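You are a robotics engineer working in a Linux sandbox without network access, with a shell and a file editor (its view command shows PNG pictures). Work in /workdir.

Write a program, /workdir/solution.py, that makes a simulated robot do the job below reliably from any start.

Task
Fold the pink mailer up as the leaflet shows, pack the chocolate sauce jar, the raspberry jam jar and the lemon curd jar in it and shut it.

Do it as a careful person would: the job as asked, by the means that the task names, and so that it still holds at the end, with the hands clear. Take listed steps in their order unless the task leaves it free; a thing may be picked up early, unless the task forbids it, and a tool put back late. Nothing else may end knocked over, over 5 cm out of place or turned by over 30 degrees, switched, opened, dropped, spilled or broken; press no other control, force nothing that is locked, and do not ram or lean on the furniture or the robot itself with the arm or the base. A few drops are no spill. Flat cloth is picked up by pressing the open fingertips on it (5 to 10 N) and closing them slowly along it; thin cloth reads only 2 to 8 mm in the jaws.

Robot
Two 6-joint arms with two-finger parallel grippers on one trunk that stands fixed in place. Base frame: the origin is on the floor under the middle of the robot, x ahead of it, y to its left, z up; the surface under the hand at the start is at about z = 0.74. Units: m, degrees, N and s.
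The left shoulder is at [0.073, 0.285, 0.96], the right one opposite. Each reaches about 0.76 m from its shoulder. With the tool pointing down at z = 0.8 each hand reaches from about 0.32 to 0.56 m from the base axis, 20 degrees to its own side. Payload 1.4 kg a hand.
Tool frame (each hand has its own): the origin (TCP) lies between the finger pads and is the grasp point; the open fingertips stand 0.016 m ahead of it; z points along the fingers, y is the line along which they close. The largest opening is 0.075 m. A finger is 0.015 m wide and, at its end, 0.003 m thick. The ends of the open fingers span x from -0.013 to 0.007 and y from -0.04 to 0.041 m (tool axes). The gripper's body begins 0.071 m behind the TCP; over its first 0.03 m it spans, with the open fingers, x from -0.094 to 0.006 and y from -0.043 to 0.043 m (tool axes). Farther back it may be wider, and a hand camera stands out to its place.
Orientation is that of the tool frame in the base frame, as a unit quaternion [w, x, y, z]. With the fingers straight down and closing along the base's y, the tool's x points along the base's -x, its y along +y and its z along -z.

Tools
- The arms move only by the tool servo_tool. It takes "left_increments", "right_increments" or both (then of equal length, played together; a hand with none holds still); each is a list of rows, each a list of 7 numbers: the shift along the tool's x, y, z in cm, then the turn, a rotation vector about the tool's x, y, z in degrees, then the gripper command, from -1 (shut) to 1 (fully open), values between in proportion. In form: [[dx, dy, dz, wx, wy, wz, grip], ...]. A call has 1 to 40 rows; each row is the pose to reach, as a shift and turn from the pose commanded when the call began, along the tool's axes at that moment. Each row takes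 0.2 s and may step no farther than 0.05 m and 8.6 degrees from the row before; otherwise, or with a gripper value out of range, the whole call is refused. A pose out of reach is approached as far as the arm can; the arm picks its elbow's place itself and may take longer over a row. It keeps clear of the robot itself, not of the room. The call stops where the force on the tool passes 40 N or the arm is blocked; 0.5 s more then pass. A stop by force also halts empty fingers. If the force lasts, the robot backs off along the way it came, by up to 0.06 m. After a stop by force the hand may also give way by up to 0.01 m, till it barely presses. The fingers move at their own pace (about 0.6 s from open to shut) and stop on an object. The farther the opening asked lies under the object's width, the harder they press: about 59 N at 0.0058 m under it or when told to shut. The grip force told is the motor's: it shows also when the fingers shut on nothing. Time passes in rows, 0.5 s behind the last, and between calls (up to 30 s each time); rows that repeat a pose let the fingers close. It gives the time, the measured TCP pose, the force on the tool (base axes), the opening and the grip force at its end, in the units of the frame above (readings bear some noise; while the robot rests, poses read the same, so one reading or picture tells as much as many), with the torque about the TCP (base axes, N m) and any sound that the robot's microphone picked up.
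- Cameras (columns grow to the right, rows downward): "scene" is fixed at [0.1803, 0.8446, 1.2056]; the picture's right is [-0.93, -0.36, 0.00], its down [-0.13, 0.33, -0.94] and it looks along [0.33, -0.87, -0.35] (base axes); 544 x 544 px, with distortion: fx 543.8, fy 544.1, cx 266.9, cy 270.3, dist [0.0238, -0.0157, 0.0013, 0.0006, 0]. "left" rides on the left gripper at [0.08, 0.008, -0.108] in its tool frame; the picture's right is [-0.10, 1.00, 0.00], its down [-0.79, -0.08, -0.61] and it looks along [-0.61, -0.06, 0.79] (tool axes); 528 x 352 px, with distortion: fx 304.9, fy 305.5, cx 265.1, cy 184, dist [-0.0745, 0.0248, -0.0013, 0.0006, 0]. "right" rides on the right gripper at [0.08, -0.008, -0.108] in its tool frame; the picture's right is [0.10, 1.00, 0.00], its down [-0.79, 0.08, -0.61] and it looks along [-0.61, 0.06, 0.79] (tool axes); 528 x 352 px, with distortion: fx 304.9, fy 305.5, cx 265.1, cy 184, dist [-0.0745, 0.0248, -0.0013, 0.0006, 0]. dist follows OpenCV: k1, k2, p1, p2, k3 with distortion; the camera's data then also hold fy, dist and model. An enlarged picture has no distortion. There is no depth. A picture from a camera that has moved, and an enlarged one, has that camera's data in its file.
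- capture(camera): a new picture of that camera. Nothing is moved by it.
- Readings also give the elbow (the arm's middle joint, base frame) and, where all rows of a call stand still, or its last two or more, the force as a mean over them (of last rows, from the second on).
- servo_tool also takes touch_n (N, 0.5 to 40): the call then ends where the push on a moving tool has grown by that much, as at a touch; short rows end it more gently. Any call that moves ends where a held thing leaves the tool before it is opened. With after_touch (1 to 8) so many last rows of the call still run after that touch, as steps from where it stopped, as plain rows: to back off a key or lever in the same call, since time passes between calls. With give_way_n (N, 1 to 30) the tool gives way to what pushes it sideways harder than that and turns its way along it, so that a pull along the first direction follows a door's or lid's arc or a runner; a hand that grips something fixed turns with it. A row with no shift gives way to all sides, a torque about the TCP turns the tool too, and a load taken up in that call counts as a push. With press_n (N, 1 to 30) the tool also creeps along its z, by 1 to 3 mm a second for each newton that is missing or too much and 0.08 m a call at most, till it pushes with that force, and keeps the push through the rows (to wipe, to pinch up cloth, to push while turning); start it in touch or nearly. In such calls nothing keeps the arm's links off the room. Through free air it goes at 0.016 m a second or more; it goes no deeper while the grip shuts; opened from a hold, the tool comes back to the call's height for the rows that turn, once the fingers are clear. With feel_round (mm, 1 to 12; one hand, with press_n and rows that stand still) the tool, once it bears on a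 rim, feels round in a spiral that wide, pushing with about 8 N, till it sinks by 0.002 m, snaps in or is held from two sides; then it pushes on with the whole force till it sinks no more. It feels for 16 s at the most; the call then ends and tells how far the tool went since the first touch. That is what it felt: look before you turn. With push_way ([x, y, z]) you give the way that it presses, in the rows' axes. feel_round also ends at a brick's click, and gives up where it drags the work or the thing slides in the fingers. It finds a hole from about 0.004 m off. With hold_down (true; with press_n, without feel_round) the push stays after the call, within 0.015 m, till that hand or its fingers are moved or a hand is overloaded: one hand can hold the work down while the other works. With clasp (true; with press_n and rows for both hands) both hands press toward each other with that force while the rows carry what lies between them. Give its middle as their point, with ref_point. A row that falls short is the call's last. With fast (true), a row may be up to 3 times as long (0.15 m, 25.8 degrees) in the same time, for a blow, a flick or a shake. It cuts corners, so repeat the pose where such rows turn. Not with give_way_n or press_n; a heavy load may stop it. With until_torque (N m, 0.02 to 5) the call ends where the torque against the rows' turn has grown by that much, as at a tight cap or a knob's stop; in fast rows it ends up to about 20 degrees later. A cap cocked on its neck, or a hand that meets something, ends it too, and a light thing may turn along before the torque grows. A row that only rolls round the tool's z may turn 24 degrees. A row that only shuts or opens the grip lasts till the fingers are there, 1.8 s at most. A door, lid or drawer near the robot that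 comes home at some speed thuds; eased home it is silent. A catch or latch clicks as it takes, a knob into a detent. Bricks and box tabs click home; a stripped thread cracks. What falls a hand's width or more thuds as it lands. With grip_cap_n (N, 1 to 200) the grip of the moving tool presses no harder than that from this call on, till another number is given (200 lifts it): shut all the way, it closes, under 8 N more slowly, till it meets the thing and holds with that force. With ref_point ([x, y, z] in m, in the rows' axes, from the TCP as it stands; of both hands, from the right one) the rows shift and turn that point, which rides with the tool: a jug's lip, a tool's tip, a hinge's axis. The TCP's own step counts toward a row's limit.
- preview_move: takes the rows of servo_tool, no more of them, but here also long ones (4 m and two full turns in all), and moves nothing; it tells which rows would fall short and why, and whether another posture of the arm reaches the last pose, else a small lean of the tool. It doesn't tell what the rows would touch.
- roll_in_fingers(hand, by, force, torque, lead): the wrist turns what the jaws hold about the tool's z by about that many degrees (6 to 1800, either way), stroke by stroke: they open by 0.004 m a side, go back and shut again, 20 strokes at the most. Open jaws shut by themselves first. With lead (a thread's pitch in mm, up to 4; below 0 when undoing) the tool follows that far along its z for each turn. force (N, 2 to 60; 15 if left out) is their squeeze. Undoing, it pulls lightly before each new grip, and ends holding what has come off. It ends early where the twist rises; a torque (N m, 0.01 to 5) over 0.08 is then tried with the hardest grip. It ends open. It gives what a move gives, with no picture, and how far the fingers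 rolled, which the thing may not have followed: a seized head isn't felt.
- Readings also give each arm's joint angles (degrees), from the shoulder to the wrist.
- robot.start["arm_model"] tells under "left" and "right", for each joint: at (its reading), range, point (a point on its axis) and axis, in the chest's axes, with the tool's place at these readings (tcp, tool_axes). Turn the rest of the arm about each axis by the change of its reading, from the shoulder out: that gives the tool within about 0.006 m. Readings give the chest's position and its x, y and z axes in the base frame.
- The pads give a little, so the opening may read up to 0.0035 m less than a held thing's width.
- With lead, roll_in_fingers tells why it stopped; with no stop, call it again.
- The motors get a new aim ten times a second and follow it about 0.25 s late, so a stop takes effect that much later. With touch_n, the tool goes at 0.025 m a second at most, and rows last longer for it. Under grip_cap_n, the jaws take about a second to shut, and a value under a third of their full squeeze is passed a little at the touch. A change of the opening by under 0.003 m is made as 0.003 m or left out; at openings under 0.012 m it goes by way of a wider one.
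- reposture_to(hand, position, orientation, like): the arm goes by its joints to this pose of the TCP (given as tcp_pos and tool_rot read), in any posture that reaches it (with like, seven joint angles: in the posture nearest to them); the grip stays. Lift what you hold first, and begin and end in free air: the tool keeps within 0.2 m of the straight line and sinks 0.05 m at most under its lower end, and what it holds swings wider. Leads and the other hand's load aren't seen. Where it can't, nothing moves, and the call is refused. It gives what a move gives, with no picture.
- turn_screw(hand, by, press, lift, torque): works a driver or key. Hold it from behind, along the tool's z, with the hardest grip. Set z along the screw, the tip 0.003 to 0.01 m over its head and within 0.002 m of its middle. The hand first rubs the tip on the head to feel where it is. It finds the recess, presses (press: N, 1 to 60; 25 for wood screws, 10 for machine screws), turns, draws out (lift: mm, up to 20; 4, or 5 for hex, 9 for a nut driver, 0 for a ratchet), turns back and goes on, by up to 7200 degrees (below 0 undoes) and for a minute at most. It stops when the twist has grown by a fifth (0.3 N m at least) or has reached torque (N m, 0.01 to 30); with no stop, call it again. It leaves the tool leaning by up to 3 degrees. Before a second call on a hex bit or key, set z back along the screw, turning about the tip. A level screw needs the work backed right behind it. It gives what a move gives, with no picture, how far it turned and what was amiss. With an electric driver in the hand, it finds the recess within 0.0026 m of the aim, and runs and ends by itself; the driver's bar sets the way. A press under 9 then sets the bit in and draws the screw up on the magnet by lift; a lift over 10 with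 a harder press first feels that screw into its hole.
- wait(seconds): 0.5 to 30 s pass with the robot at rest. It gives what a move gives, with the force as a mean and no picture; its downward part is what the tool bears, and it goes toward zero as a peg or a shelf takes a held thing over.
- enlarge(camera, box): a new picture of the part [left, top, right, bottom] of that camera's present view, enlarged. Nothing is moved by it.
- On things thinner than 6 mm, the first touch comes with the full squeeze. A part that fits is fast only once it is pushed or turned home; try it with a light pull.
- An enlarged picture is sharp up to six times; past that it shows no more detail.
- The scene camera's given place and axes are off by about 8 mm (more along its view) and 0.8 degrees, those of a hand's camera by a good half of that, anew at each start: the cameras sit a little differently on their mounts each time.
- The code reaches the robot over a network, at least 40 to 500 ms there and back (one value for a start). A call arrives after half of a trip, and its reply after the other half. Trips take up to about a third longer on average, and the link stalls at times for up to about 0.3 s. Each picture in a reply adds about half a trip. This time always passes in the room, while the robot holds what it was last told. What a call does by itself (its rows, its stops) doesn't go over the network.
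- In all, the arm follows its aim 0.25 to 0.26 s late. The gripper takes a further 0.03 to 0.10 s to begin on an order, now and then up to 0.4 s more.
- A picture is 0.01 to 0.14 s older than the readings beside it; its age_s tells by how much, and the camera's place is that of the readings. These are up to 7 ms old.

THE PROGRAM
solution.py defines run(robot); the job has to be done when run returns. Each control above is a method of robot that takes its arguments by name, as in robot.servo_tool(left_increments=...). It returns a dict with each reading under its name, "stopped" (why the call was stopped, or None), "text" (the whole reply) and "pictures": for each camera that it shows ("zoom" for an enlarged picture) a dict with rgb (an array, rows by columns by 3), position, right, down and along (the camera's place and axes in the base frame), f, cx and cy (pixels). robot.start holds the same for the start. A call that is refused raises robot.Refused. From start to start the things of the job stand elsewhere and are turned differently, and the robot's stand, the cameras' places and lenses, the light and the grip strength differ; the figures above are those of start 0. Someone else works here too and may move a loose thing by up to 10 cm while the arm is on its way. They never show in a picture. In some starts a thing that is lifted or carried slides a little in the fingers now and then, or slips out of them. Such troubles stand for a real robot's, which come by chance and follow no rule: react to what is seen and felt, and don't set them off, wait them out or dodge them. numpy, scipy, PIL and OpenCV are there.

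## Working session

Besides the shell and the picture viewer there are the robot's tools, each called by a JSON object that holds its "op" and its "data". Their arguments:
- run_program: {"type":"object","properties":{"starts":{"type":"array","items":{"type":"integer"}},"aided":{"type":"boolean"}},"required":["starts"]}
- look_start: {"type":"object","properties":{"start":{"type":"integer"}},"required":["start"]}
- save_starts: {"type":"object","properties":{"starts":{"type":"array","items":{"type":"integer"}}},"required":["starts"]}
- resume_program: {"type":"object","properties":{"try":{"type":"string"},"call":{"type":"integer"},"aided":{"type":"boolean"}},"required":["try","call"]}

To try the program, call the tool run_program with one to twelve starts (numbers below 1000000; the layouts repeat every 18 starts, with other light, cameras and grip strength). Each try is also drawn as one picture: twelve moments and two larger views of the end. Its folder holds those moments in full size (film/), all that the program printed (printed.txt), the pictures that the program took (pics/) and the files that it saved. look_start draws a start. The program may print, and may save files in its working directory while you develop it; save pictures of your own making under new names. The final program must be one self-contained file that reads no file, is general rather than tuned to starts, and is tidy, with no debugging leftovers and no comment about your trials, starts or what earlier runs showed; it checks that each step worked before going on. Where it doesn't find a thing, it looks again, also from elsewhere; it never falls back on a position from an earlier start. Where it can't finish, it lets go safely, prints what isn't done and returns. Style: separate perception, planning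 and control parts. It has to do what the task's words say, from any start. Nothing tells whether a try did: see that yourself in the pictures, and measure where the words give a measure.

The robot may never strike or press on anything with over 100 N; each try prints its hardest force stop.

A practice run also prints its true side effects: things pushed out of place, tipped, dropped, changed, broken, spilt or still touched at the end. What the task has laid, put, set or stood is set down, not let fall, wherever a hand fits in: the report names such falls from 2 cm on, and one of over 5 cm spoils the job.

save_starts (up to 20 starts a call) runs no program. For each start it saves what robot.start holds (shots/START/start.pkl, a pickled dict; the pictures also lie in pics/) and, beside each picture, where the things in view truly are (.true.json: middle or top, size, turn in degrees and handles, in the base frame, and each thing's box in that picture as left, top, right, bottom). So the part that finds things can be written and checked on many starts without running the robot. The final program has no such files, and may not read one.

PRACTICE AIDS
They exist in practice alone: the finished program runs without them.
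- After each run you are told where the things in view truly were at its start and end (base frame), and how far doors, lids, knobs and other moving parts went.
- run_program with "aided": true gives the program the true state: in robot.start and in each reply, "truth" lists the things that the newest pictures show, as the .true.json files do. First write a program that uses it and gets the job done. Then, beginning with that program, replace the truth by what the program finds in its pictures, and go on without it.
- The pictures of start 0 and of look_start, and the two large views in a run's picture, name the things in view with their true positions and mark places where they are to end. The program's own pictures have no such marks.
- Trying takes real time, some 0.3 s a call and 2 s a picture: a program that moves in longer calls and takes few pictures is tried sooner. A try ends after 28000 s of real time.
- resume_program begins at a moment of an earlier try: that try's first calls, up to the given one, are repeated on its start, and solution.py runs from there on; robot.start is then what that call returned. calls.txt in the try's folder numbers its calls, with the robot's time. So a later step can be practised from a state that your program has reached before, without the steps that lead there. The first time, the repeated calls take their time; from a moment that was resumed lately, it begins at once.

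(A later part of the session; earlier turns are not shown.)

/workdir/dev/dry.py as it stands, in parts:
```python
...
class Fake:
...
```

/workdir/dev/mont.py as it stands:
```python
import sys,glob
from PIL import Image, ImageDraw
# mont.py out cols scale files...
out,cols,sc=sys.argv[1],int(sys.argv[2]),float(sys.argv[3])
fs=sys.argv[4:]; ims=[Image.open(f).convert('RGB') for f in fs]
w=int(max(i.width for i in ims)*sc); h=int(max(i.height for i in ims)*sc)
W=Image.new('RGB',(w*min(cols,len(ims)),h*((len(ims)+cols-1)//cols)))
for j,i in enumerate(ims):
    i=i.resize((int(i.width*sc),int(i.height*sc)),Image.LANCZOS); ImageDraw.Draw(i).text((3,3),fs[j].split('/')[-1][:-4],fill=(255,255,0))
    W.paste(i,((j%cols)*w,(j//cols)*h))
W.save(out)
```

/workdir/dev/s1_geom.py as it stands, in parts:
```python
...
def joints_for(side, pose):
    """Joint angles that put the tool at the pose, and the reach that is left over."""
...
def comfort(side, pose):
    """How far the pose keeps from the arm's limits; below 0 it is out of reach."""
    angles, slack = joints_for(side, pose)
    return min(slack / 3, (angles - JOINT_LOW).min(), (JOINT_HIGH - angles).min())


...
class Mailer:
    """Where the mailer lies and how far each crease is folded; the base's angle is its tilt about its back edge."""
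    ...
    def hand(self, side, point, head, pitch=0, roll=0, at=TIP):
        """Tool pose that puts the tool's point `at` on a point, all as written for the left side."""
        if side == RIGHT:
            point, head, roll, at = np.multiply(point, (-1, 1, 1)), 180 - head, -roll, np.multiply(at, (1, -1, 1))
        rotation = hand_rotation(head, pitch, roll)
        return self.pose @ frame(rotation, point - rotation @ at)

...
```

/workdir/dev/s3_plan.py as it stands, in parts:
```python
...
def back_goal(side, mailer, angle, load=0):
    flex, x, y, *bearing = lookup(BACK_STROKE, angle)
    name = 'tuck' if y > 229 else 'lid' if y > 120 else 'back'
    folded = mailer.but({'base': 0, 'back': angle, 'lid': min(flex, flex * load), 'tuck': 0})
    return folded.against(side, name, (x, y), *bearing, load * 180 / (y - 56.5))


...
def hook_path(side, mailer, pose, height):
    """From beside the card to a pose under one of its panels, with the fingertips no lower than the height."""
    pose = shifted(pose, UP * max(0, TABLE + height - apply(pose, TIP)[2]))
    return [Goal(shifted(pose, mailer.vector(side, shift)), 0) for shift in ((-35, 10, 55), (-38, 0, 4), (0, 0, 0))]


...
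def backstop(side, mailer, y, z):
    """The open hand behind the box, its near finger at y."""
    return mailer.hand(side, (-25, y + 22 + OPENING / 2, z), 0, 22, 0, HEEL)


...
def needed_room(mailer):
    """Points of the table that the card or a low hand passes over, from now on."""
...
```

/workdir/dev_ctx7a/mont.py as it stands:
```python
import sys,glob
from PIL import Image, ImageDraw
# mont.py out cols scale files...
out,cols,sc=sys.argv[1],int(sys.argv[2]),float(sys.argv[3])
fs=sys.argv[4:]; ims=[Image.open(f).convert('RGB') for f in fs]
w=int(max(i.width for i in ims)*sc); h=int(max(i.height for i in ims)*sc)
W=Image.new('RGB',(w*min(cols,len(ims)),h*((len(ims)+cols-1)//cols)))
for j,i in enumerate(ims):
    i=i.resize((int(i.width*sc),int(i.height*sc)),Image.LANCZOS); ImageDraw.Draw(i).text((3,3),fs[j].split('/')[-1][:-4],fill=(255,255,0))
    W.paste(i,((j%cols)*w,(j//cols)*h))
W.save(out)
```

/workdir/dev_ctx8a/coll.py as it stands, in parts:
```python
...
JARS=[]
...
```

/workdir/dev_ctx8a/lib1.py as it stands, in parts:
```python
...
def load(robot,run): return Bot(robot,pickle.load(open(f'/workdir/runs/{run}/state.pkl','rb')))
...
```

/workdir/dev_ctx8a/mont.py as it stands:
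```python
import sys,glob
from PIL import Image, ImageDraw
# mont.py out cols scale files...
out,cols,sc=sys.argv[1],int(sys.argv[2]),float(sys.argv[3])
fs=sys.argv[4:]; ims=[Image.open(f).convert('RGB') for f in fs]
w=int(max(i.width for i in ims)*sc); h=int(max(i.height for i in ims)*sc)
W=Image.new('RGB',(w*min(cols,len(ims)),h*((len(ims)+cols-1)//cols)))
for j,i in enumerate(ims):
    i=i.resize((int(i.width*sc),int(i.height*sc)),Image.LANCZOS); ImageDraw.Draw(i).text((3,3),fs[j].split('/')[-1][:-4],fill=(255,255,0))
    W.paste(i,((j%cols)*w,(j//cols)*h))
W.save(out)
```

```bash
                rep(side, 'rolled', at=finger_tip(1, arm.opening))
            if arm.opening < (20 if jaw else 42):
                break
            rig.move({side: [stance(18, grasp, jaw, 12), stance(18, wide - 2, wide - 2, 12)]}, swing=5, hold=1)
        else:
            raise Trouble('the front wall would not lift')
        rig.move({side: front_pinch(side, m, 25, 90, 5, down=8)}, grip_cap_n=60, hold=2)
        rep(side, 'pinched')
        rig.move({side: [front_pinch(side, m, 25, angle, 5, down=down) for angle, down in ((112, 7), (90, 5), (62, 0))]}, swing=5)
        rig.let_go(side, 24)

    def fold_front(self, side=RIGHT):
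        rig, m = self.rig, self.mailer
        self.pinch_front(side, 25, 18)
        self.expect({'front': 85})
        rig.move({side: [front_pinch(side, m, 25, angle, down=6) for angle in stations(m.angles['front'], 120, 15)]}, swing=6)
        for angle in (135, 147, 156):
            rig.move({side: front_pinch(side, m, 25, angle, down=7)}, swing=5, hold=1)
            rep(side, 'overbent')
        rig.move({side: [front_pinch(side, m, 25, angle, down=down) for angle, down in ((130, 5), (105, 3), (88, 1))]}, swing=6)
        rig.let_go(side)

    def start_back(self, side=RIGHT, x=-55):
        """Break the back crease by lifting the base, then hook the far end of the lid and raise it."""
        rig = self.rig
        if self.mailer.angles['back'] < 10:
            self.pinch_front(side, x, 18)
            self.slide(CREASING.place, side, x)
            self.station, m = CREASING, self.mailer
            self.hold(-side, ON_BACK_WALL)
            self.expect({'back': 15, 'base': 15})

            def lifted(angle, force=0):
                goal = front_pinch(side, m.but({'base': angle}), x, 86)
                return Goal(goal.pose, 0, m.vector(side, (0, *(force * polar(90 - angle)))), goal.at)
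            rig.sweep(side, [lifted(a, 2) for a in np.linspace(12, 46, 4)], [lifted(a) for a in (36, 28, 20)])
            rig.withdraw(-side, 30)
            rig.move({side: [lifted(12), lifted(0, -1)]}, step=12)
            rig.let_go(side)
        self.hold(-side, ON_BASE)
        self.expect({'base': 0})
        self.raise_back(side, 70, sprung(70))
        rig.withdraw(-side, 90)

    def raise_back(self, side, top, after):
        rig, m = self.rig, self.mailer
        rest = m.angles['back']
        path = hook_path(side, m, back_goal(side, m, rest - 6).pose, 6)
        self.travel({side: path[0]})
        rig.reach({side: path[1:]}, step=20, within=3)
        self.expect({'back': after, 'lid': m.angles['lid']})
        angles = [a for a in (*range(20, 101, 16), 108, 111, 113, 115, 128, 140, 150) if rest < a < top - 3] + [top]
        rig.sweep(side, [back_goal(side, m, a, ramp(a - rest, -10, 40)) for a in angles],
                  [back_goal(side, m, a) for a in [*(a for a in angles[-2::-1] if a > after - 14), after - 14]])
        rig.move({side: shifted(rig.arms[side].goal.pose, m.vector(side, (-45, 0, 60)))})

    def fold_back(self, side=RIGHT):
        self.hold(-side, ON_FLAP)
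        self.raise_back(side, 156, 81)
        self.rig.withdraw(-side)

    # ---- Ears and side walls ----

    def bend(self, side, name, top, lead=16):
        """Push one panel over to the top angle with the shut fingers."""
        rig, m = self.rig, self.mailer
        rest, way = m.angle(side, name), np.sign(top)
        first = push_goal(side, m, name, rest - way * lead).pose
        self.travel({side: Goal(backed(first, 70), 0)})
        rig.reach({side: first}, step=20, within=2.5)
        self.expect({named(side, name): sprung(top)})
        if 'ear' in name:
            m = m.but({name.split()[0]: 74})
        rig.sweep(side, [push_goal(side, m, name, a, ramp(way * (a - rest), -10, 20)) for a in stations(rest + way * 5, top, 19)],
                  [push_goal(side, m, name, a) for a in stations(top - way * 10, sprung(top) - way * lead, 15)])
        rig.withdraw(side)

    def fold_ears(self, side):
        self.bring(HOME)
        self.hold(-side, ON_FLAP)
        for name in ('back ear', 'front ear'):
            if self.mailer.angle(side, name) < 82:
                self.bend(side, name, 172)
        self.expect({'front': 74, 'back': 62})
        self.rig.withdraw(-side)

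    def raise_flap(self, side):
        """Tilt the mailer by its front wall, get a finger under the side flap and crease it."""
        self.bring(HOME)
        rig, m = self.rig, self.mailer
        self.pinch_front(-side)
        held = front_pinch(-side, m, -65, 89, 32, 25)
        above, beside, under = hook_path(side, m, side_goal(side, m, 14).pose, 8)
        self.travel({side: above}, 100)
        rig.reach({-side: [held, shifted(held.pose, 45 * UP)], side: beside}, step=15, within=2.5)
        rig.reach({side: under}, step=15, within=3)
        self.expect({'front': 85, part(side, 'outer wall'): 45})
        rig.move({-side: [held, Goal(held.pose, 0, -5 * UP, held.at)], side: side_goal(side, m, 22)}, step=10, hold=1)
        rig.sweep(side, [side_goal(side, m, a, 1) for a in stations(35, 117, 16)], [side_goal(side, m, a) for a in (100, 84, 66, 50)])
        rig.move({side: shifted(rig.arms[side].goal.pose, m.vector(side, (-25, 0, 50)))})
        rig.let_go(-side)

    def roll_wall(self, side):
        """Fold the side flap up, over the ears and down inside, and press its tabs home."""
        self.bring(HOME)
        rig, arm = self.rig, self.rig.arms[side]
        self.hold_front(-side)
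        if self.mailer.angles['back'] < 80:
            self.raise_back(side, 99, 83)
        m = self.mailer
        fold = max(m.angle(side, 'outer wall') - 15, 14)
        path = hook_path(side, m, side_goal(side, m, fold).pose, 8)
        self.travel({side: path[0]})
        rig.reach({side: path[1:]}, within=3)
        self.expect({part(side, name): 90 for name in SIDE_CREASES} | {'back': 90})
        rig.sweep(side, [side_goal(side, m, a, 1) for a in stations(fold + 18, 117, 16)])
        for fold in stations(130, 250, 12):
            rig.follow(side, side_goal(side, m, fold, 2 * (fold < 205)), .5, step=10, grip_cap_n=15)
            rep(side, 'roll %d' % fold, 2, at=finger_tip(-1, arm.opening))
        height = m.local(side, apply(arm.pose, (3, 0, 16)))[2] + 1
        for jaw, squeeze in ((20, 15), (8, 15), (0, 25), (0, 40)):
            rig.move({side: wall_clamp(side, m, jaw, height)}, grip_cap_n=squeeze, hold=3)
            rep(side, 'squeeze %d' % squeeze, at=finger_tip(-1, arm.opening))
        seated = arm.opening < 14
        rig.let_go(side, 40)
        if seated:
            self.hold(side, ON_WALL_TOP)
            rig.lift_off(side)
        rig.let_go(-side)

    # ---- Jars ----

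    def take_jar(self, name):
        rig, place = self.rig, self.jars[name]
        side = jar_side(place)
        others = [other for key, other in self.jars.items() if key != name]
        pose = jar_grasp(side, place, others)
        self.travel({side: Goal(shifted(pose, 70 * UP), OPENING)}, 60)
        rig.move({side: rig.arms[side].goal})
        rig.look(side)
        cheat(self, 'jars')                                                             # DEV
        if norm(self.jars[name] - place) > 25:
            raise Trouble(f'the {name} has been moved')
        pose = shifted(pose, (*(self.jars[name] - place), 0))
        rig.reach({side: pose}, step=15, within=2.5)
        rig.grip(side, 0, 30)
        rep(side, 'took ' + name, at=(0, 0, 0))
        if not 37 < rig.arms[side].opening < 47:
            raise Trouble(f'the {name} is not in the fingers')
        rig.arms[side].laden = True
        del self.jars[name]
        rig.move({side: shifted(pose, 15 * UP)}, step=10)
        return side, pose

    def set_jar(self, side, name, pose, jaw):
        rig, arm = self.rig, self.rig.arms[side]
        self.jars[name] = pose[:2, 3]
        rig.move({side: shifted(pose, 9 * UP)}, step=15, hold=1)
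        rig.settle([side], 1.5)
        rig.move({side: Goal(pose, force=-3 * UP, at=(0, 0, 0))}, step=4, hold=1)
        rep(side, 'set ' + name, at=(0, 0, 0))
        arm.laden = False
        rig.move({side: [pose, Goal(pose, jaw)]}, hold=2)
        rig.move({side: shifted(pose, 75 * UP)}, step=12)

    def in_the_way(self):
        room = needed_room(self.mailer)
        spots = {name: parking_spot(place, [p for key, p in self.jars.items() if key != name], room) for name, place in self.jars.items()}
        return {name: spot for name, spot in spots.items() if spot is not None and norm(spot - self.jars[name]) > 15}

    def park_jar(self):
        name, spot = next(iter(self.in_the_way().items()))
        side, pose = self.take_jar(name)
        pose = shifted(pose, (*(spot - pose[:2, 3]), 0))
        self.travel({side: shifted(pose, 15 * UP)}, 10)
        self.set_jar(side, name, pose, OPENING)

    def packed(self, name):
        x, y, _ = np.abs(self.mailer.local(LEFT, (*self.jars[name], TABLE)))
        return x < 78 and y < 40

    def pack_jar(self, name, slot):
        self.bring(HOME)
        rig, m = self.rig, self.mailer
        side, pose = self.take_jar(name)
        pitch = np.degrees(np.arccos(-pose[2, 2]))
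        pose = m.hand(side, (-side * slot[0], slot[1], GRIP_HEIGHT + CARD), 0, pitch, at=(0, 0, 0))
        self.travel({side: shifted(pose, m.vector(side, (-165 + side * slot[0], -10, 15)))}, 10)
        rig.move({side: [shifted(pose, m.vector(side, (-155 + side * slot[0], -5, 75))), shifted(pose, 75 * UP)]}, step=25)
        rig.settle([side], 2)
        self.set_jar(side, name, pose, 54)

    # ---- Lid ----

    def lean_lid(self, side=LEFT):
        self.bring(HOME)
        self.hold_front(-side, 8)
        self.bend(side, 'lid', -52, 12)
        self.rig.let_go(-side)

    def fold_wing(self, side):
        self.bring(HOME)
        self.hold_tuck(-side)
        self.bend(side, 'wing', 174, 18)
        self.rig.let_go(-side)

    def fold_tuck(self, side=LEFT, top=100):
        self.bring(HOME)
        rig, m = self.rig, self.mailer
        self.hold_tuck(side)
        self.expect({'tuck': sprung(top)})
        for tuck in stations(45, top, 20):
            rig.follow(side, tuck_pinch(side, m, -24, tuck, 0, 3), .5, swing=6)
        rep(side, 'tuck')
        rig.arms[side].trim = np.zeros(6)
        rig.move({side: [tuck_pinch(side, m, -20, tuck) for tuck in stations(top - 10, sprung(top), 15)]}, swing=6)
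        rig.let_go(side)

    def shut(self, side=LEFT, top=122, low=46):
        """Lower the lid, curl the tuck in behind the front wall and press the lid down."""
        self.bring(HOME, (14, 25, 6))
        rig, arm, m = self.rig, self.rig.arms[side], self.mailer
        lid, tuck = m.angles['lid'], m.angles['tuck']
        first = straddle(side, m, lid - 2, tuck - 5, wide=OPENING).pose
        self.travel({side: Goal(shifted(first, 30 * UP), OPENING)})
        rig.reach({side: first}, step=15, within=2.5)
        self.expect({'lid': low, 'tuck': 70})
        for angle in stations(min(lid + 8, low), low, 12):
            rig.follow(side, straddle(side, m, angle, np.interp(angle, (lid, lid + 30), (tuck, 70)), 0, 2.5, OPENING), .5, step=10)
        rep(side, 'lowered', at=finger_tip(-1, arm.opening))
        self.travel({-side: Goal(backstop(-side, m, 75, 90), OPENING)})
        rig.reach({-side: [backstop(-side, m, 75, 10), backstop(-side, m, 58, 8)]}, step=15, within=2)
        rig.press({-side: backstop(-side, m, 58, 0)}, 14, OPENING)
        arm.trim = np.zeros(6)
        for angle in stations(80, top, 11):
            rig.follow(side, straddle(side, m, low + 2, angle, np.interp(angle, (70, 105), (1, 4)), 3), .6, step=10, grip_cap_n=25, hold=1)
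            rep(side, 'tuck %d' % angle, 2, at=finger_tip(-1, arm.opening))
        for angle in (56, 62, 68):
            rig.follow(side, straddle(side, m, angle, top - 4, 3, 4), .5, step=10, hold=1)
            rep(side, 'lid %d' % angle, at=finger_tip(-1, arm.opening))
        self.expect({'lid': 90, 'tuck': 90})
        for step in ((71, 30, 42, 4), (73, 16, 42, 4), (75, 4, 48, 4), (82, -4, 58, 5), (90, -6, 62, 7), (92, -6, 62, 12)):
            rig.follow(side, lid_press(side, m, *step), .3, step=8, hold=1)
            rep(side, 'press %d' % step[0], 2, at=finger_tip(1, arm.opening))
        rig.lift_off(side)
        rig.lift_off(-side, by=90)

    # ---- Sequence ----

    def release(self):
        """Let go of everything gently and draw both hands back."""
        rig = self.rig
        for side, arm in rig.arms.items():
            try:
                arm.trim, pose = np.zeros(6), arm.pose
                if arm.laden and arm.opening > 30:
                    rig.move({side: shifted(pose, UP * (TABLE + GRIP_HEIGHT - pose[2, 3]))}, step=6, hold=1)
                arm.laden = False
                rig.move({side: Goal(arm.pose, min(arm.opening + 22, OPENING))}, step=8, hold=2)
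                if self.mailer and Skyline(self.mailer.cloud(), 60).lack(side, arm.pose, arm.opening) > 0:
                    rig.withdraw(side)
            except Trouble as trouble:
                note('release', trouble)

    def ensure(self, what, done, act, look=None, tries=3):
        """Act, and look at the outcome, until it is done."""
        for attempt in range(tries + 1):
            if done():
                return
            if attempt == tries:
                raise Unfinished(what)
            note('--', what, attempt)
            try:
                act()
            except Trouble as trouble:
                print(f'{what}: {trouble}')
                note('TROUBLE', trouble)
                self.release()
            (look or self.survey)()
            checkpoint(self, what)

    def angle(self, name, side=LEFT):
        return self.mailer.angle(side, name)

    def prepare(self):
        self.find_blank()
        self.calibrate()
        self.find_jars()
        checkpoint(self, 'calibrated')
        self.ensure('making room', lambda: not self.in_the_way(), self.park_jar, self.find_jars, 6)

    def fold_tray(self):
        self.ensure('lifting the front wall', lambda: self.angle('front') > 45, self.flip_front)
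        self.ensure('folding the front wall', lambda: self.angle('front') > 76, self.fold_front)
        self.ensure('lifting the back wall', lambda: self.angle('back') > 24, self.start_back)
        self.ensure('folding the back wall', lambda: self.angle('back') > 70, self.fold_back)
        for side in (RIGHT, LEFT):
            self.ensure('folding the ' + part(side, 'ears'), lambda: min(self.angle(n, side) for n in ('front ear', 'back ear')) > 82,
                        lambda: self.fold_ears(side))
        for side in (LEFT, RIGHT):
            self.ensure('raising the ' + part(side, 'outer wall'), lambda: self.angle('outer wall', side) > 28, lambda: self.raise_flap(side))
        for side in (RIGHT, LEFT):
            self.ensure('locking the ' + part(side, 'inner wall'), lambda: sum(self.angle(n, side) for n in SIDE_CREASES) > 262,
                        lambda: self.roll_wall(side))

    def pack(self):
        self.ensure('opening the lid', lambda: self.angle('lid') < -12, self.lean_lid)
        self.find_jars()
        for name, slot in zip(sorted(JARS, key=lambda name: -self.jars[name][1]), SLOTS):
            self.ensure('packing the ' + name, lambda: self.packed(name), lambda: self.pack_jar(name, slot), self.survey_all)

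    def survey_all(self):
        self.survey()
        cheat(self, 'jars')                                                             # DEV

    def close(self):
        for side in BOTH:
            self.ensure('folding the ' + part(side, 'wing'), lambda: self.angle('wing', side) > 84, lambda: self.fold_wing(side))
        self.ensure('folding the tuck', lambda: self.angle('tuck') > 42, self.fold_tuck)
        self.ensure('shutting the lid', lambda: self.angle('lid') > 85, self.shut)
E
cat > dev/harness.py <<'E'
"""Development only: counts calls, logs the truth, saves checkpoints."""
import pickle, os, re, time, traceback, sys
from s5_job import *
import s4_ctl, s5_job
np.set_printoptions(precision=1, suppress=True, linewidth=170, legacy='1.25')
_log=None
CUR=[None]
def log(*a):
    global _log
    if _log is None: _log=open('log.txt','w',buffering=1)
    print(*a,file=_log)
def canon_name(n):
    n=n.replace('pink mailer ','').replace('lid wing','wing')
    return {'front wall':'front','back wall':'back','tuck flap':'tuck'}.get(n,n)
def abbr(n): return ''.join(w[:1] if w!='wing' else 'W' for w in n.split()) if ' ' in n else n
def short(ang):
    tray=ang.get('left wall top',0)>70 and ang.get('right wall top',0)>70
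    ears=min(ang.get('left outer wall',0),ang.get('right outer wall',0))>20
    return ' '.join('%s:%.0f'%(abbr(k),v) for k,v in ang.items() if abs(v)>1.5 and not (abs(v-90)<4.5 and (tray and k.split()[-1] in('wall','top','front','back') or ears and k.endswith('ear'))))
class Spy:
    def __init__(s,robot,n=0):
        s.r=robot; s.start=robot.start; s.Refused=robot.Refused; s.n=n; s.truth={}; s.ang={}; s.job=None; s.shots=[]; s.last=robot.start; s.see(robot.start)
        s.frame=np.eye(4); s.count=0; s.tag=''; s.scene={k:v for k,v in robot.start.get('pictures',{}).get('scene',{}).items() if k!='rgb'}
    def see(s,r):
        for t in r.get('truth',[]):
            s.truth[t['name']]=t
            if 'now' in t and t['name'].startswith('pink'): s.ang[canon_name(t['name'])]=t['now']
    def __getattr__(s,name):
        if name.startswith('__'): raise AttributeError(name)
        f=getattr(s.r,name)
        def call(**k):
            r=f(**k); s.n+=1; s.see(r)
            if 'time' in r: s.last=r
            if r.get('stopped'): log(f'#{s.n} STOP',r['stopped'][:200])
            for l in r['text'].split('\n'):
                if not any(l.startswith(x) for x in('time','left_','right_','chest','left joints','right joints','stops so','stopped','new picture','picture')) and name!='capture' and name!='enlarge': log(f'#{s.n}  >',l.replace('out of reach, approached as far as the arm can','OOR')[:170])
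            return r
        return call
    def true_mailer(s):
        m=s.truth['pink mailer']; P=s.frame@on_table(m['centre'][0]*1000,m['centre'][1]*1000,m['yaw'])
        a={k:v for k,v in s.ang.items() if k in NAMES}; t=m.get('tilt',0)
        if t>2 and a.get('back',0)<32: a['base']=t; P=P@frame(position=(0,-56.5*(1-np.cos(np.radians(t))),0))
        else: a['base']=0
        return Mailer((P[0,3],P[1,3],turn_of(P[:3,:3])[2]),a)
    def true_jars(s):
        return {n:apply(s.frame,np.array(s.truth[n]['centre'])*1000)[:2] for n in JARS if n in s.truth}
    def state(s):
        if 'pink mailer' not in s.truth: return ''
        t=s.truth['pink mailer'].get('tilt',0)
        return '(%.0f %.0f %.0f%s) '%(*s.true_mailer().place,' tilt%.0f'%t if t>1.5 else '')+short(s.ang)
def rep(side,tag='',every=1,at=TIP):
    job=CUR[0]; a=job.rig.arms[side]; s=job.rig.robot; m=job.mailer; at=np.multiply(at,(1,-side,1))
    s.count+=1
    if s.count%every: return
    f=m.pose[:3,:3].T@a.load*(-side,1,1)
    log(f'#{s.n}',tag,a.name[0],np.round(m.local(side,apply(a.pose,at))).astype(int),'miss',np.round(m.pose[:3,:3].T@a.miss(at)*(-side,1,1)).astype(int),'w%.1f/%.0f'%(a.opening,s.last[a.name+'_grasp_force']),'F',np.round(f).astype(int),s.state())
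def checkpoint(job,tag=''):
    s=job.rig.robot; job.rig.robot=None
    pickle.dump((job,s.truth,s.ang,s.frame,s.scene),open(f'ck_{s.n}.pkl','wb')); job.rig.robot=s
    for shot in s.shots: shot.setdefault('tag',tag); shot.setdefault('ck',s.n)
    if s.shots: pickle.dump(s.shots,open(f'shots_{s.n}.pkl','wb')); s.shots=[]
    m=job.mailer
    log(f'== CK {s.n} {tag} t={s.last.get("time")}',s.state())
    if m is not None and not s.cheating: log('   believed',m.place,short(m.angles))
    if any(w in tag for w in('room','calib','packing')): log('   jars',*(f'{n[:4]} {p}' for n,p in job.jars.items()),'| true',*(f'{p} t{s.truth[n].get("tilt",0)}' for n,p in s.true_jars().items()))
def cheat(job,what):
    s=job.rig.robot
    if 'pink mailer' not in s.truth: return
    if what=='frame':
        s.frame=np.eye(4); t=s.true_mailer(); s.frame=job.mailer.pose@inverse(t.pose); log('frame offset',job.mailer.place-t.place)
    if not s.cheating: return
    if what=='mailer':
        t=s.true_mailer(); job.mailer=Mailer(t.place,{**job.mailer.angles,**t.angles})
    if what=='jars': job.jars.update(s.true_jars())
def begin(robot,run=None,call=0,cheating=False):
    spy=Spy(robot,call); spy.cheating=cheating
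    if run is None: job=Job(spy)
    else:
        job,truth,ang,spy.frame,spy.scene=pickle.load(open(f'/workdir/runs/{run}/ck_{call}.pkl','rb')); job.rig.robot=spy
        spy.truth={**truth,**spy.truth}; spy.ang={**ang,**spy.ang}
    CUR[0]=job
    look=Rig.look
    def spied(rig,side):
        v=look(rig,side); a=rig.arms[side]
        spy.shots.append(dict(n=spy.n,side=side,pic={k:getattr(v,k) for k in('rgb','focal','centre','distortion')},camera=v.camera,mount=a.mount,opening=a.opening,joints=a.angles-a.offset,
            other=rig.arms[-side].pose,believed=None if job.mailer is None else (job.mailer.place,dict(job.mailer.angles)),doubts=set(job.doubts),truth=dict(spy.truth),ang=dict(spy.ang),frame=spy.frame))
        return v
    Rig.look=spied
    for mod in (s4_ctl,s5_job): mod.note=log; mod.rep=rep
    s5_job.checkpoint=checkpoint; s5_job.cheat=cheat
    return job
def zoom(job,centre=(0,0,50),half=190):
    """enlarged scene picture around a point of the mailer"""
    s=job.rig.robot; p=s.scene; d=apply(job.mailer.pose,centre)/1000-np.array(p['position']); z=d@p['along']
    u,v,h=p['cx']+p['f']*(d@p['right'])/z,p['cy']+p['f']*(d@p['down'])/z,p['f']*half/1000/z
    s.enlarge(camera='scene',box=[int(max(0,u-h)),int(max(0,v-h)),int(min(543,u+h)),int(min(543,v+h))])
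def load_view(s):
    p=s['pic']; return View(dict(rgb=p['rgb'],f=p['focal'][0],fy=p['focal'][1],cx=p['centre'][0],cy=p['centre'][1],dist=p['distortion']),s['camera'],s['mount'],s['opening'])
def guarded(f):
    def run(robot):
        try: f(robot)
        except Exception as e: log('FAILED',traceback.format_exc()[-420:])
    return run
E
cat > dev/dry.py <<'E'
"""Development only: run the job on an ideal robot, and tell how near each step comes to the limits."""
import sys; sys.path.insert(0,'/workdir/dev')
from harness import *
import coll, json, glob
class Fake:
    class Refused(Exception): pass
    def __init__(s,start):
        s.start=pickle.load(open(f'/workdir/shots/{start}/start.pkl','rb')); s.rows=[]; s.job=None
        s.things={t['name']:t for f in glob.glob(f'/workdir/shots/{start}/pics/*.true.json') for t in json.load(open(f))['things']}
        s.pose={side:Arm(side,s.start).reading for side in BOTH}; s.jaw={side:75 for side in BOTH}
    def reply(s):
        r=dict(stopped=None,text='',time=0)
        for side in BOTH:
            n=part(side).strip(); x,y,z,w=Rotation.from_matrix(s.pose[side][:3,:3]).as_quat()
            jar=any(norm(s.pose[side][:2,3]-p)<12 for p in s.job.jars.values()) and s.pose[side][2,3]<TABLE+35 or s.job.rig.arms[side].laden
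            r.update({n+'_tool_rot':[w,x,y,z],n+'_tcp_pos':s.pose[side][:3,3]/1000,n+'_gripper_width':max(s.jaw[side],42 if jar else 2)/1000,n+'_contact_force':[0,0,0],n+'_grasp_force':0})
        return r
    def servo_tool(s,**k):
        base=dict(s.pose); n=len(k.get('left_increments') or k['right_increments']); assert n<=40
        for i in range(n):
            for side in BOTH:
                rows=k.get(part(side).strip()+'_increments')
                if rows:
                    p=nudge(base[side],np.array(rows[i][:6])*(10,10,10,1,1,1)); d=difference(s.pose[side],p); assert norm(d[:3])<50 and norm(d[3:])<8.6,d
                    s.pose[side]=p; s.jaw[side]=(rows[i][6]+1)*37.5
            s.rows.append((dict(s.pose),dict(s.jaw)))
        s.calls=getattr(s,'calls',0)+1
        return s.reply()
def summary(f,tag):
    rows=f.rows[::2]+f.rows[-1:]; out=[]
    for side in BOTH:
        P=[hand_points(side,p[side],j[side]) for p,j in rows]; cf=min(comfort(side,p[side]) for p,j in rows); A=np.concatenate(P)
        gd=np.maximum(A[:,0]-155,A[:,2]-855).min()
        lf=np.maximum(550+.3*(A[:,2]-740)-A[:,0],45-A[:,1]).min()
        out.append('cf%3d gd%4d leaf%4d y%5d'%(cf,gd,lf,(A[:,1]*-side).max()*-side))
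    g=min(coll.gap(p[LEFT],p[RIGHT])[0] for p,j in rows)
    print('%-34s'%tag,' | '.join(out),'gap',g,'rows',len(f.rows)); f.rows=[]
def dry(start):
    f=Fake(start); job=f.job=Job(f)
    s4_ctl.Arm.learn=lambda *a:None; Rig.settle=lambda *a,**k:None; Rig.look=lambda *a:None
    m=f.things['pink mailer']; job.mailer=Mailer((m['centre'][0]*1000,m['centre'][1]*1000,m['yaw']))
    job.jars={n:np.array(f.things[n]['centre'][:2])*1000 for n in JARS}
    s5_job.checkpoint=lambda job,tag:summary(f,tag)
    Job.survey=lambda s:[s.look_from(s.station,spot) for spot in LOOKOUTS]
    Job.find_jars=lambda s:[s.look_from(MIDDLE,spot) for spot in JAR_LOOKOUTS]
    return f,job
if __name__=='__main__':
    f,job=dry(int(sys.argv[1])); job.rest(*BOTH); summary(f,'rest')
    job.ensure('making room', lambda: not job.in_the_way(), job.park_jar, job.find_jars, 6); print(job.jars)
    job.fold_tray(); job.pack(); job.close(); print(f.calls)
E
time python3 dev/dry.py 9
```

```text
rest                               cf  4 gd 131 leaf 222 y  337 | cf 19 gd  95 leaf 262 y -533 gap (391, 'hand', 'hand') rows 10
making room                        cf  0 gd 131 leaf 204 y  349 | cf  0 gd -21 leaf 212 y -398 gap (391, 'hand', 'hand') rows 70
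making room                        cf  0 gd 185 leaf 204 y  349 | cf  0 gd 137 leaf 169 y -399 gap (428, 'hand', 'link') rows 71
{'raspberry jam jar': array([472., 331.]), 'chocolate sauce jar': array([ 270., -335.]), 'lemon curd jar': array([ 440., -335.])}
moving the mailer                  cf 25 gd 105 leaf  53 y  360 | cf 20 gd  10 leaf 184 y -349 gap (212, 'finger', 'finger') rows 115
lifting the front wall: the front wall would not lift
lifting the front wall             cf 25 gd 106 leaf  93 y  296 | cf 20 gd  19 leaf 176 y -322 gap (99, 'hand', 'hand') rows 192
folding the front wall             cf 25 gd 106 leaf  93 y  296 | cf  6 gd  11 leaf  57 y -322 gap (88, 'finger', 'hand') rows 93
lifting the back wall              cf 25 gd  67 leaf  55 y  317 | cf 17 gd  17 leaf 130 y -397 gap (63, 'hand', 'hand') rows 241
folding the back wall              cf 12 gd  71 leaf  99 y  379 | cf 17 gd  33 leaf 153 y -387 gap (193, 'hand', 'hand') rows 185
moving the mailer                  cf 32 gd  55 leaf 130 y  393 | cf 18 gd   6 leaf 155 y -353 gap (213, 'finger', 'finger') rows 101
folding the right ears             cf 20 gd  54 leaf 148 y  454 | cf 19 gd  13 leaf 132 y -316 gap (184, 'hand', 'hand') rows 197
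folding the left ears              cf 11 gd  12 leaf   0 y  394 | cf 35 gd  55 leaf 174 y -380 gap (192, 'hand', 'hand') rows 202
raising the left outer wall        cf 32 gd  54 leaf 132 y  483 | cf 35 gd  53 leaf 188 y -308 gap (107, 'finger', 'hand') rows 133
raising the right outer wall       cf 32 gd  55 leaf 187 y  388 | cf 33 gd  54 leaf 188 y -397 gap (104, 'hand', 'finger') rows 132
locking the right inner wall       cf 32 gd  56 leaf 187 y  388 | cf  0 gd  17 leaf  67 y -387 gap (39, 'hand', 'hand') rows 230
locking the left inner wall        cf 32 gd  16 leaf 147 y  470 | cf 35 gd  56 leaf 188 y -308 gap (42, 'hand', 'hand') rows 184
opening the lid                    cf 32 gd  63 leaf  84 y  388 | cf 35 gd  55 leaf 188 y -308 gap (83, 'hand', 'hand') rows 105
packing the raspberry jam jar      cf  0 gd  65 leaf  36 y  393 | cf  0 gd  65 leaf 188 y -349 gap (213, 'finger', 'finger') rows 138
packing the chocolate sauce jar    cf 32 gd  63 leaf 187 y  388 | cf 20 gd  12 leaf 168 y -423 gap (97, 'finger', 'hand') rows 134
packing the lemon curd jar         cf 32 gd  63 leaf 187 y  388 | cf 35 gd  65 leaf 153 y -398 gap (149, 'finger', 'hand') rows 116
folding the left wing              cf 20 gd  63 leaf  32 y  388 | cf 16 gd  63 leaf 105 y -308 gap (55, 'hand', 'hand') rows 123
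folding the right wing             cf 16 gd  63 leaf 120 y  388 | cf 23 gd  63 leaf 123 y -308 gap (57, 'hand', 'hand') rows 123
folding the tuck                   cf 18 gd  65 leaf 120 y  388 | cf 35 gd  63 leaf 188 y -308 gap (170, 'hand', 'hand') rows 88
shutting the lid                   cf 16 gd  36 leaf  98 y  388 | cf  4 gd  63 leaf  22 y -308 gap (55, 'hand', 'fore') rows 165
567
real	0m9.061s
user	0m8.702s
sys	0m0.371s
```

```bash
cd /workdir && cat > w/t1.py <<'E'
import sys; sys.path.insert(0,'dev')
from dry import *
for x in (345,360):
  m=Mailer((x,40,-90))
  print(x,'back',[(a,round(comfort(RIGHT,back_goal(RIGHT,m,a).pose))) for a in (48,56,68,84,99)],[round(comfort(RIGHT,g.pose)) for g in hook_path(RIGHT,m,back_goal(RIGHT,m,56).pose,6)],
   'left',[round(comfort(LEFT,back_goal(LEFT,m,a).pose)) for a in (48,56,68,84,99)],'backstop',[round(comfort(RIGHT,backstop(RIGHT,m,y,z))) for y,z in ((75,90),(75,10),(58,0))])
for sp in [((-290,-10,z),90,p,0) for z in (200,230,260) for p in (-8,-3,10,22)]+[((-290,-50,z),90,p,0) for z in (230,260,290) for p in (-3,10,22)]:
    P=MIDDLE.hand(LEFT,*sp); print(sp,round(comfort(LEFT,P)),joints_for(LEFT,P)[0].round())
img=np.full((700,500,3),255,np.uint8)
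room=needed_room(SLANTED)
g=np.stack(np.meshgrid(np.arange(200,700),np.arange(-700,700,2),indexing='ij'),-1).reshape(-1,2)
d=room.query(g)[0].reshape(500,700)
img=np.where(d<8,0,np.where(d<44,120,np.where(d<62,200,255))).astype(np.uint8)[::-1,::-1]
img=cv2.cvtColor(cv2.resize(img,(1400,500),interpolation=0),cv2.COLOR_GRAY2BGR)
for y in range(-600,601,100): cv2.line(img,(700-y,0),(700-y,499),(255,160,0),1); cv2.putText(img,str(y),(702-y,12),0,.4,(0,0,255))
for x in range(300,700,100): cv2.line(img,(0,700-x),(1399,700-x),(255,160,0),1); cv2.putText(img,str(x),(2,698-x),0,.4,(0,0,255))
for st in range(18):
    f=Fake(st)
    for n,c in zip(JARS,((0,0,255),(0,70,140),(0,170,170))):
        x,y=np.array(f.things[n]['centre'][:2])*1000; cv2.circle(img,(int(700-y),int(700-x)),4,c,-1); cv2.putText(img,str(st),(int(705-y),int(700-x)),0,.4,c)
cv2.imwrite('w/a.png',img)
E
python3 w/t1.py
```

```text
345 back [(48, -4), (56, 1), (68, 10), (84, 25), (99, 39)] [-7, 2, 1] left [-2, 3, 12, 27, 34] backstop [8, 13, 18]
360 back [(48, -9), (56, -4), (68, 5), (84, 20), (99, 34)] [-11, -3, -4] left [-7, -2, 7, 22, 32] backstop [4, 9, 14]
((-290, -10, 200), 90, -8, 0) 9 [ 2. 18. 91. 79. 90.  2.]
((-290, -10, 200), 90, -3, 0) 14 [ 2. 13. 96. 74. 90.  2.]
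((-290, -10, 200), 90, 10, 0) 27 [  2.   1. 109.  61.  90.   2.]
((-290, -10, 200), 90, 22, 0) 39 [  2. -11. 121.  49.  91.   2.]
((-290, -10, 230), 90, -8, 0) 2 [ 2. 18. 84. 86. 90.  2.]
((-290, -10, 230), 90, -3, 0) 7 [ 2. 13. 89. 81. 90.  2.]
((-290, -10, 230), 90, 10, 0) 20 [  2.   0. 102.  68.  90.   2.]
((-290, -10, 230), 90, 22, 0) 33 [  2. -11. 114.  55.  91.   2.]
((-290, -10, 260), 90, -8, 0) -5 [ 2. 19. 76. 93. 90.  2.]
((-290, -10, 260), 90, -3, 0) 0 [ 2. 14. 81. 88. 90.  2.]
((-290, -10, 260), 90, 10, 0) 14 [ 2.  1. 95. 74. 90.  2.]
((-290, -10, 260), 90, 22, 0) 26 [  2. -11. 107.  62.  91.   2.]
((-290, -50, 230), 90, -3, 0) 9 [ 2.  4. 99. 79. 90.  2.]
((-290, -50, 230), 90, 10, 0) 20 [  2.  -8. 110.  68.  90.   2.]
((-290, -50, 230), 90, 22, 0) 30 [  3. -20. 120.  58.  91.   3.]
((-290, -50, 260), 90, -3, 0) 2 [ 2.  5. 92. 86. 90.  2.]
((-290, -50, 260), 90, 10, 0) 13 [  2.  -8. 103.  75.  90.   2.]
((-290, -50, 260), 90, 22, 0) 23 [  3. -20. 113.  65.  91.   3.]
((-290, -50, 290), 90, -3, 0) -5 [ 2.  6. 84. 93. 90.  2.]
((-290, -50, 290), 90, 10, 0) 6 [ 2. -6. 95. 82. 90.  2.]
((-290, -50, 290), 90, 22, 0) 17 [  3. -18. 105.  71.  91.   3.]
```

View /workdir/w/a.png

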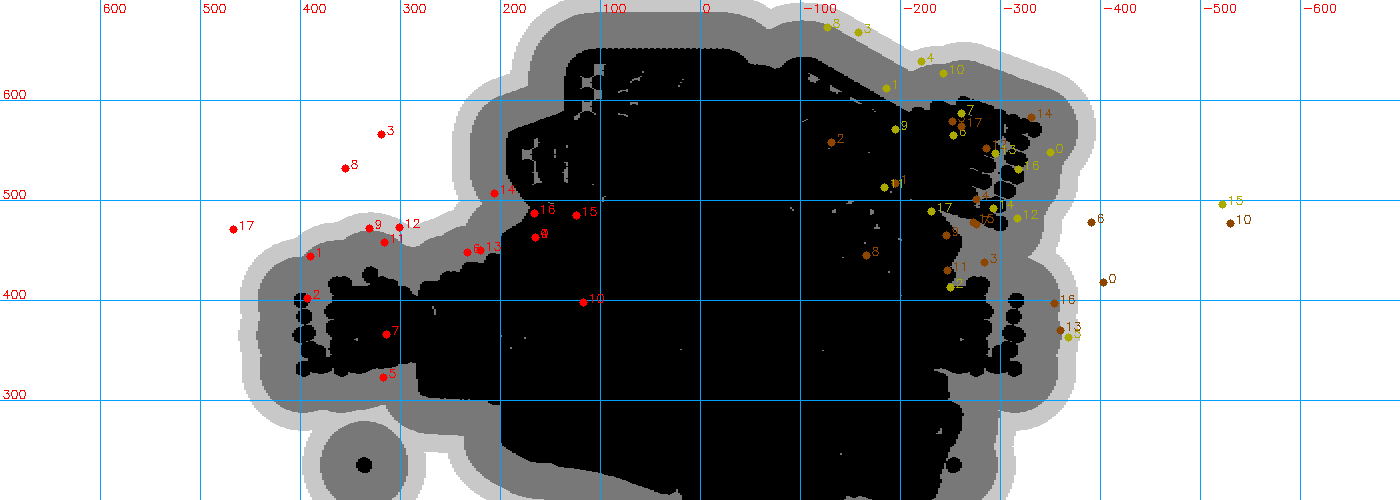

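```bash
cd /workdir && python3 -c "
import json,glob
print({t['name'] for f in glob.glob('shots/*/pics/*.true.json') for t in json.load(open(f))['things'] if 'pink' not in t['name']})"
python3 dev/mont.py w/a.png 3 1.0 shots/10/pics/000_scene.png shots/17/pics/000_scene.png shots/15/pics/000_scene.png; python3 - <<'E'
import json
for s in (10,17,15):
    j=json.load(open(f'/workdir/shots/{s}/pics/000_scene.json')); print(s,{k:v for k,v in j.items() if k in('position','along')})
E
```

```text
{'lemon curd jar', 'raspberry jam jar', 'chocolate sauce jar'}
10 {'position': [-0.0784, -0.1211, 2.1561], 'along': [0.3208, -0.0054, -0.9471]}
17 {'position': [0.0181, 1.0443, 1.0743], 'along': [0.4274, -0.8795, -0.2095]}
15 {'position': [0.2225, 0.9293, 1.2042], 'along': [0.2777, -0.8922, -0.3561]}
```

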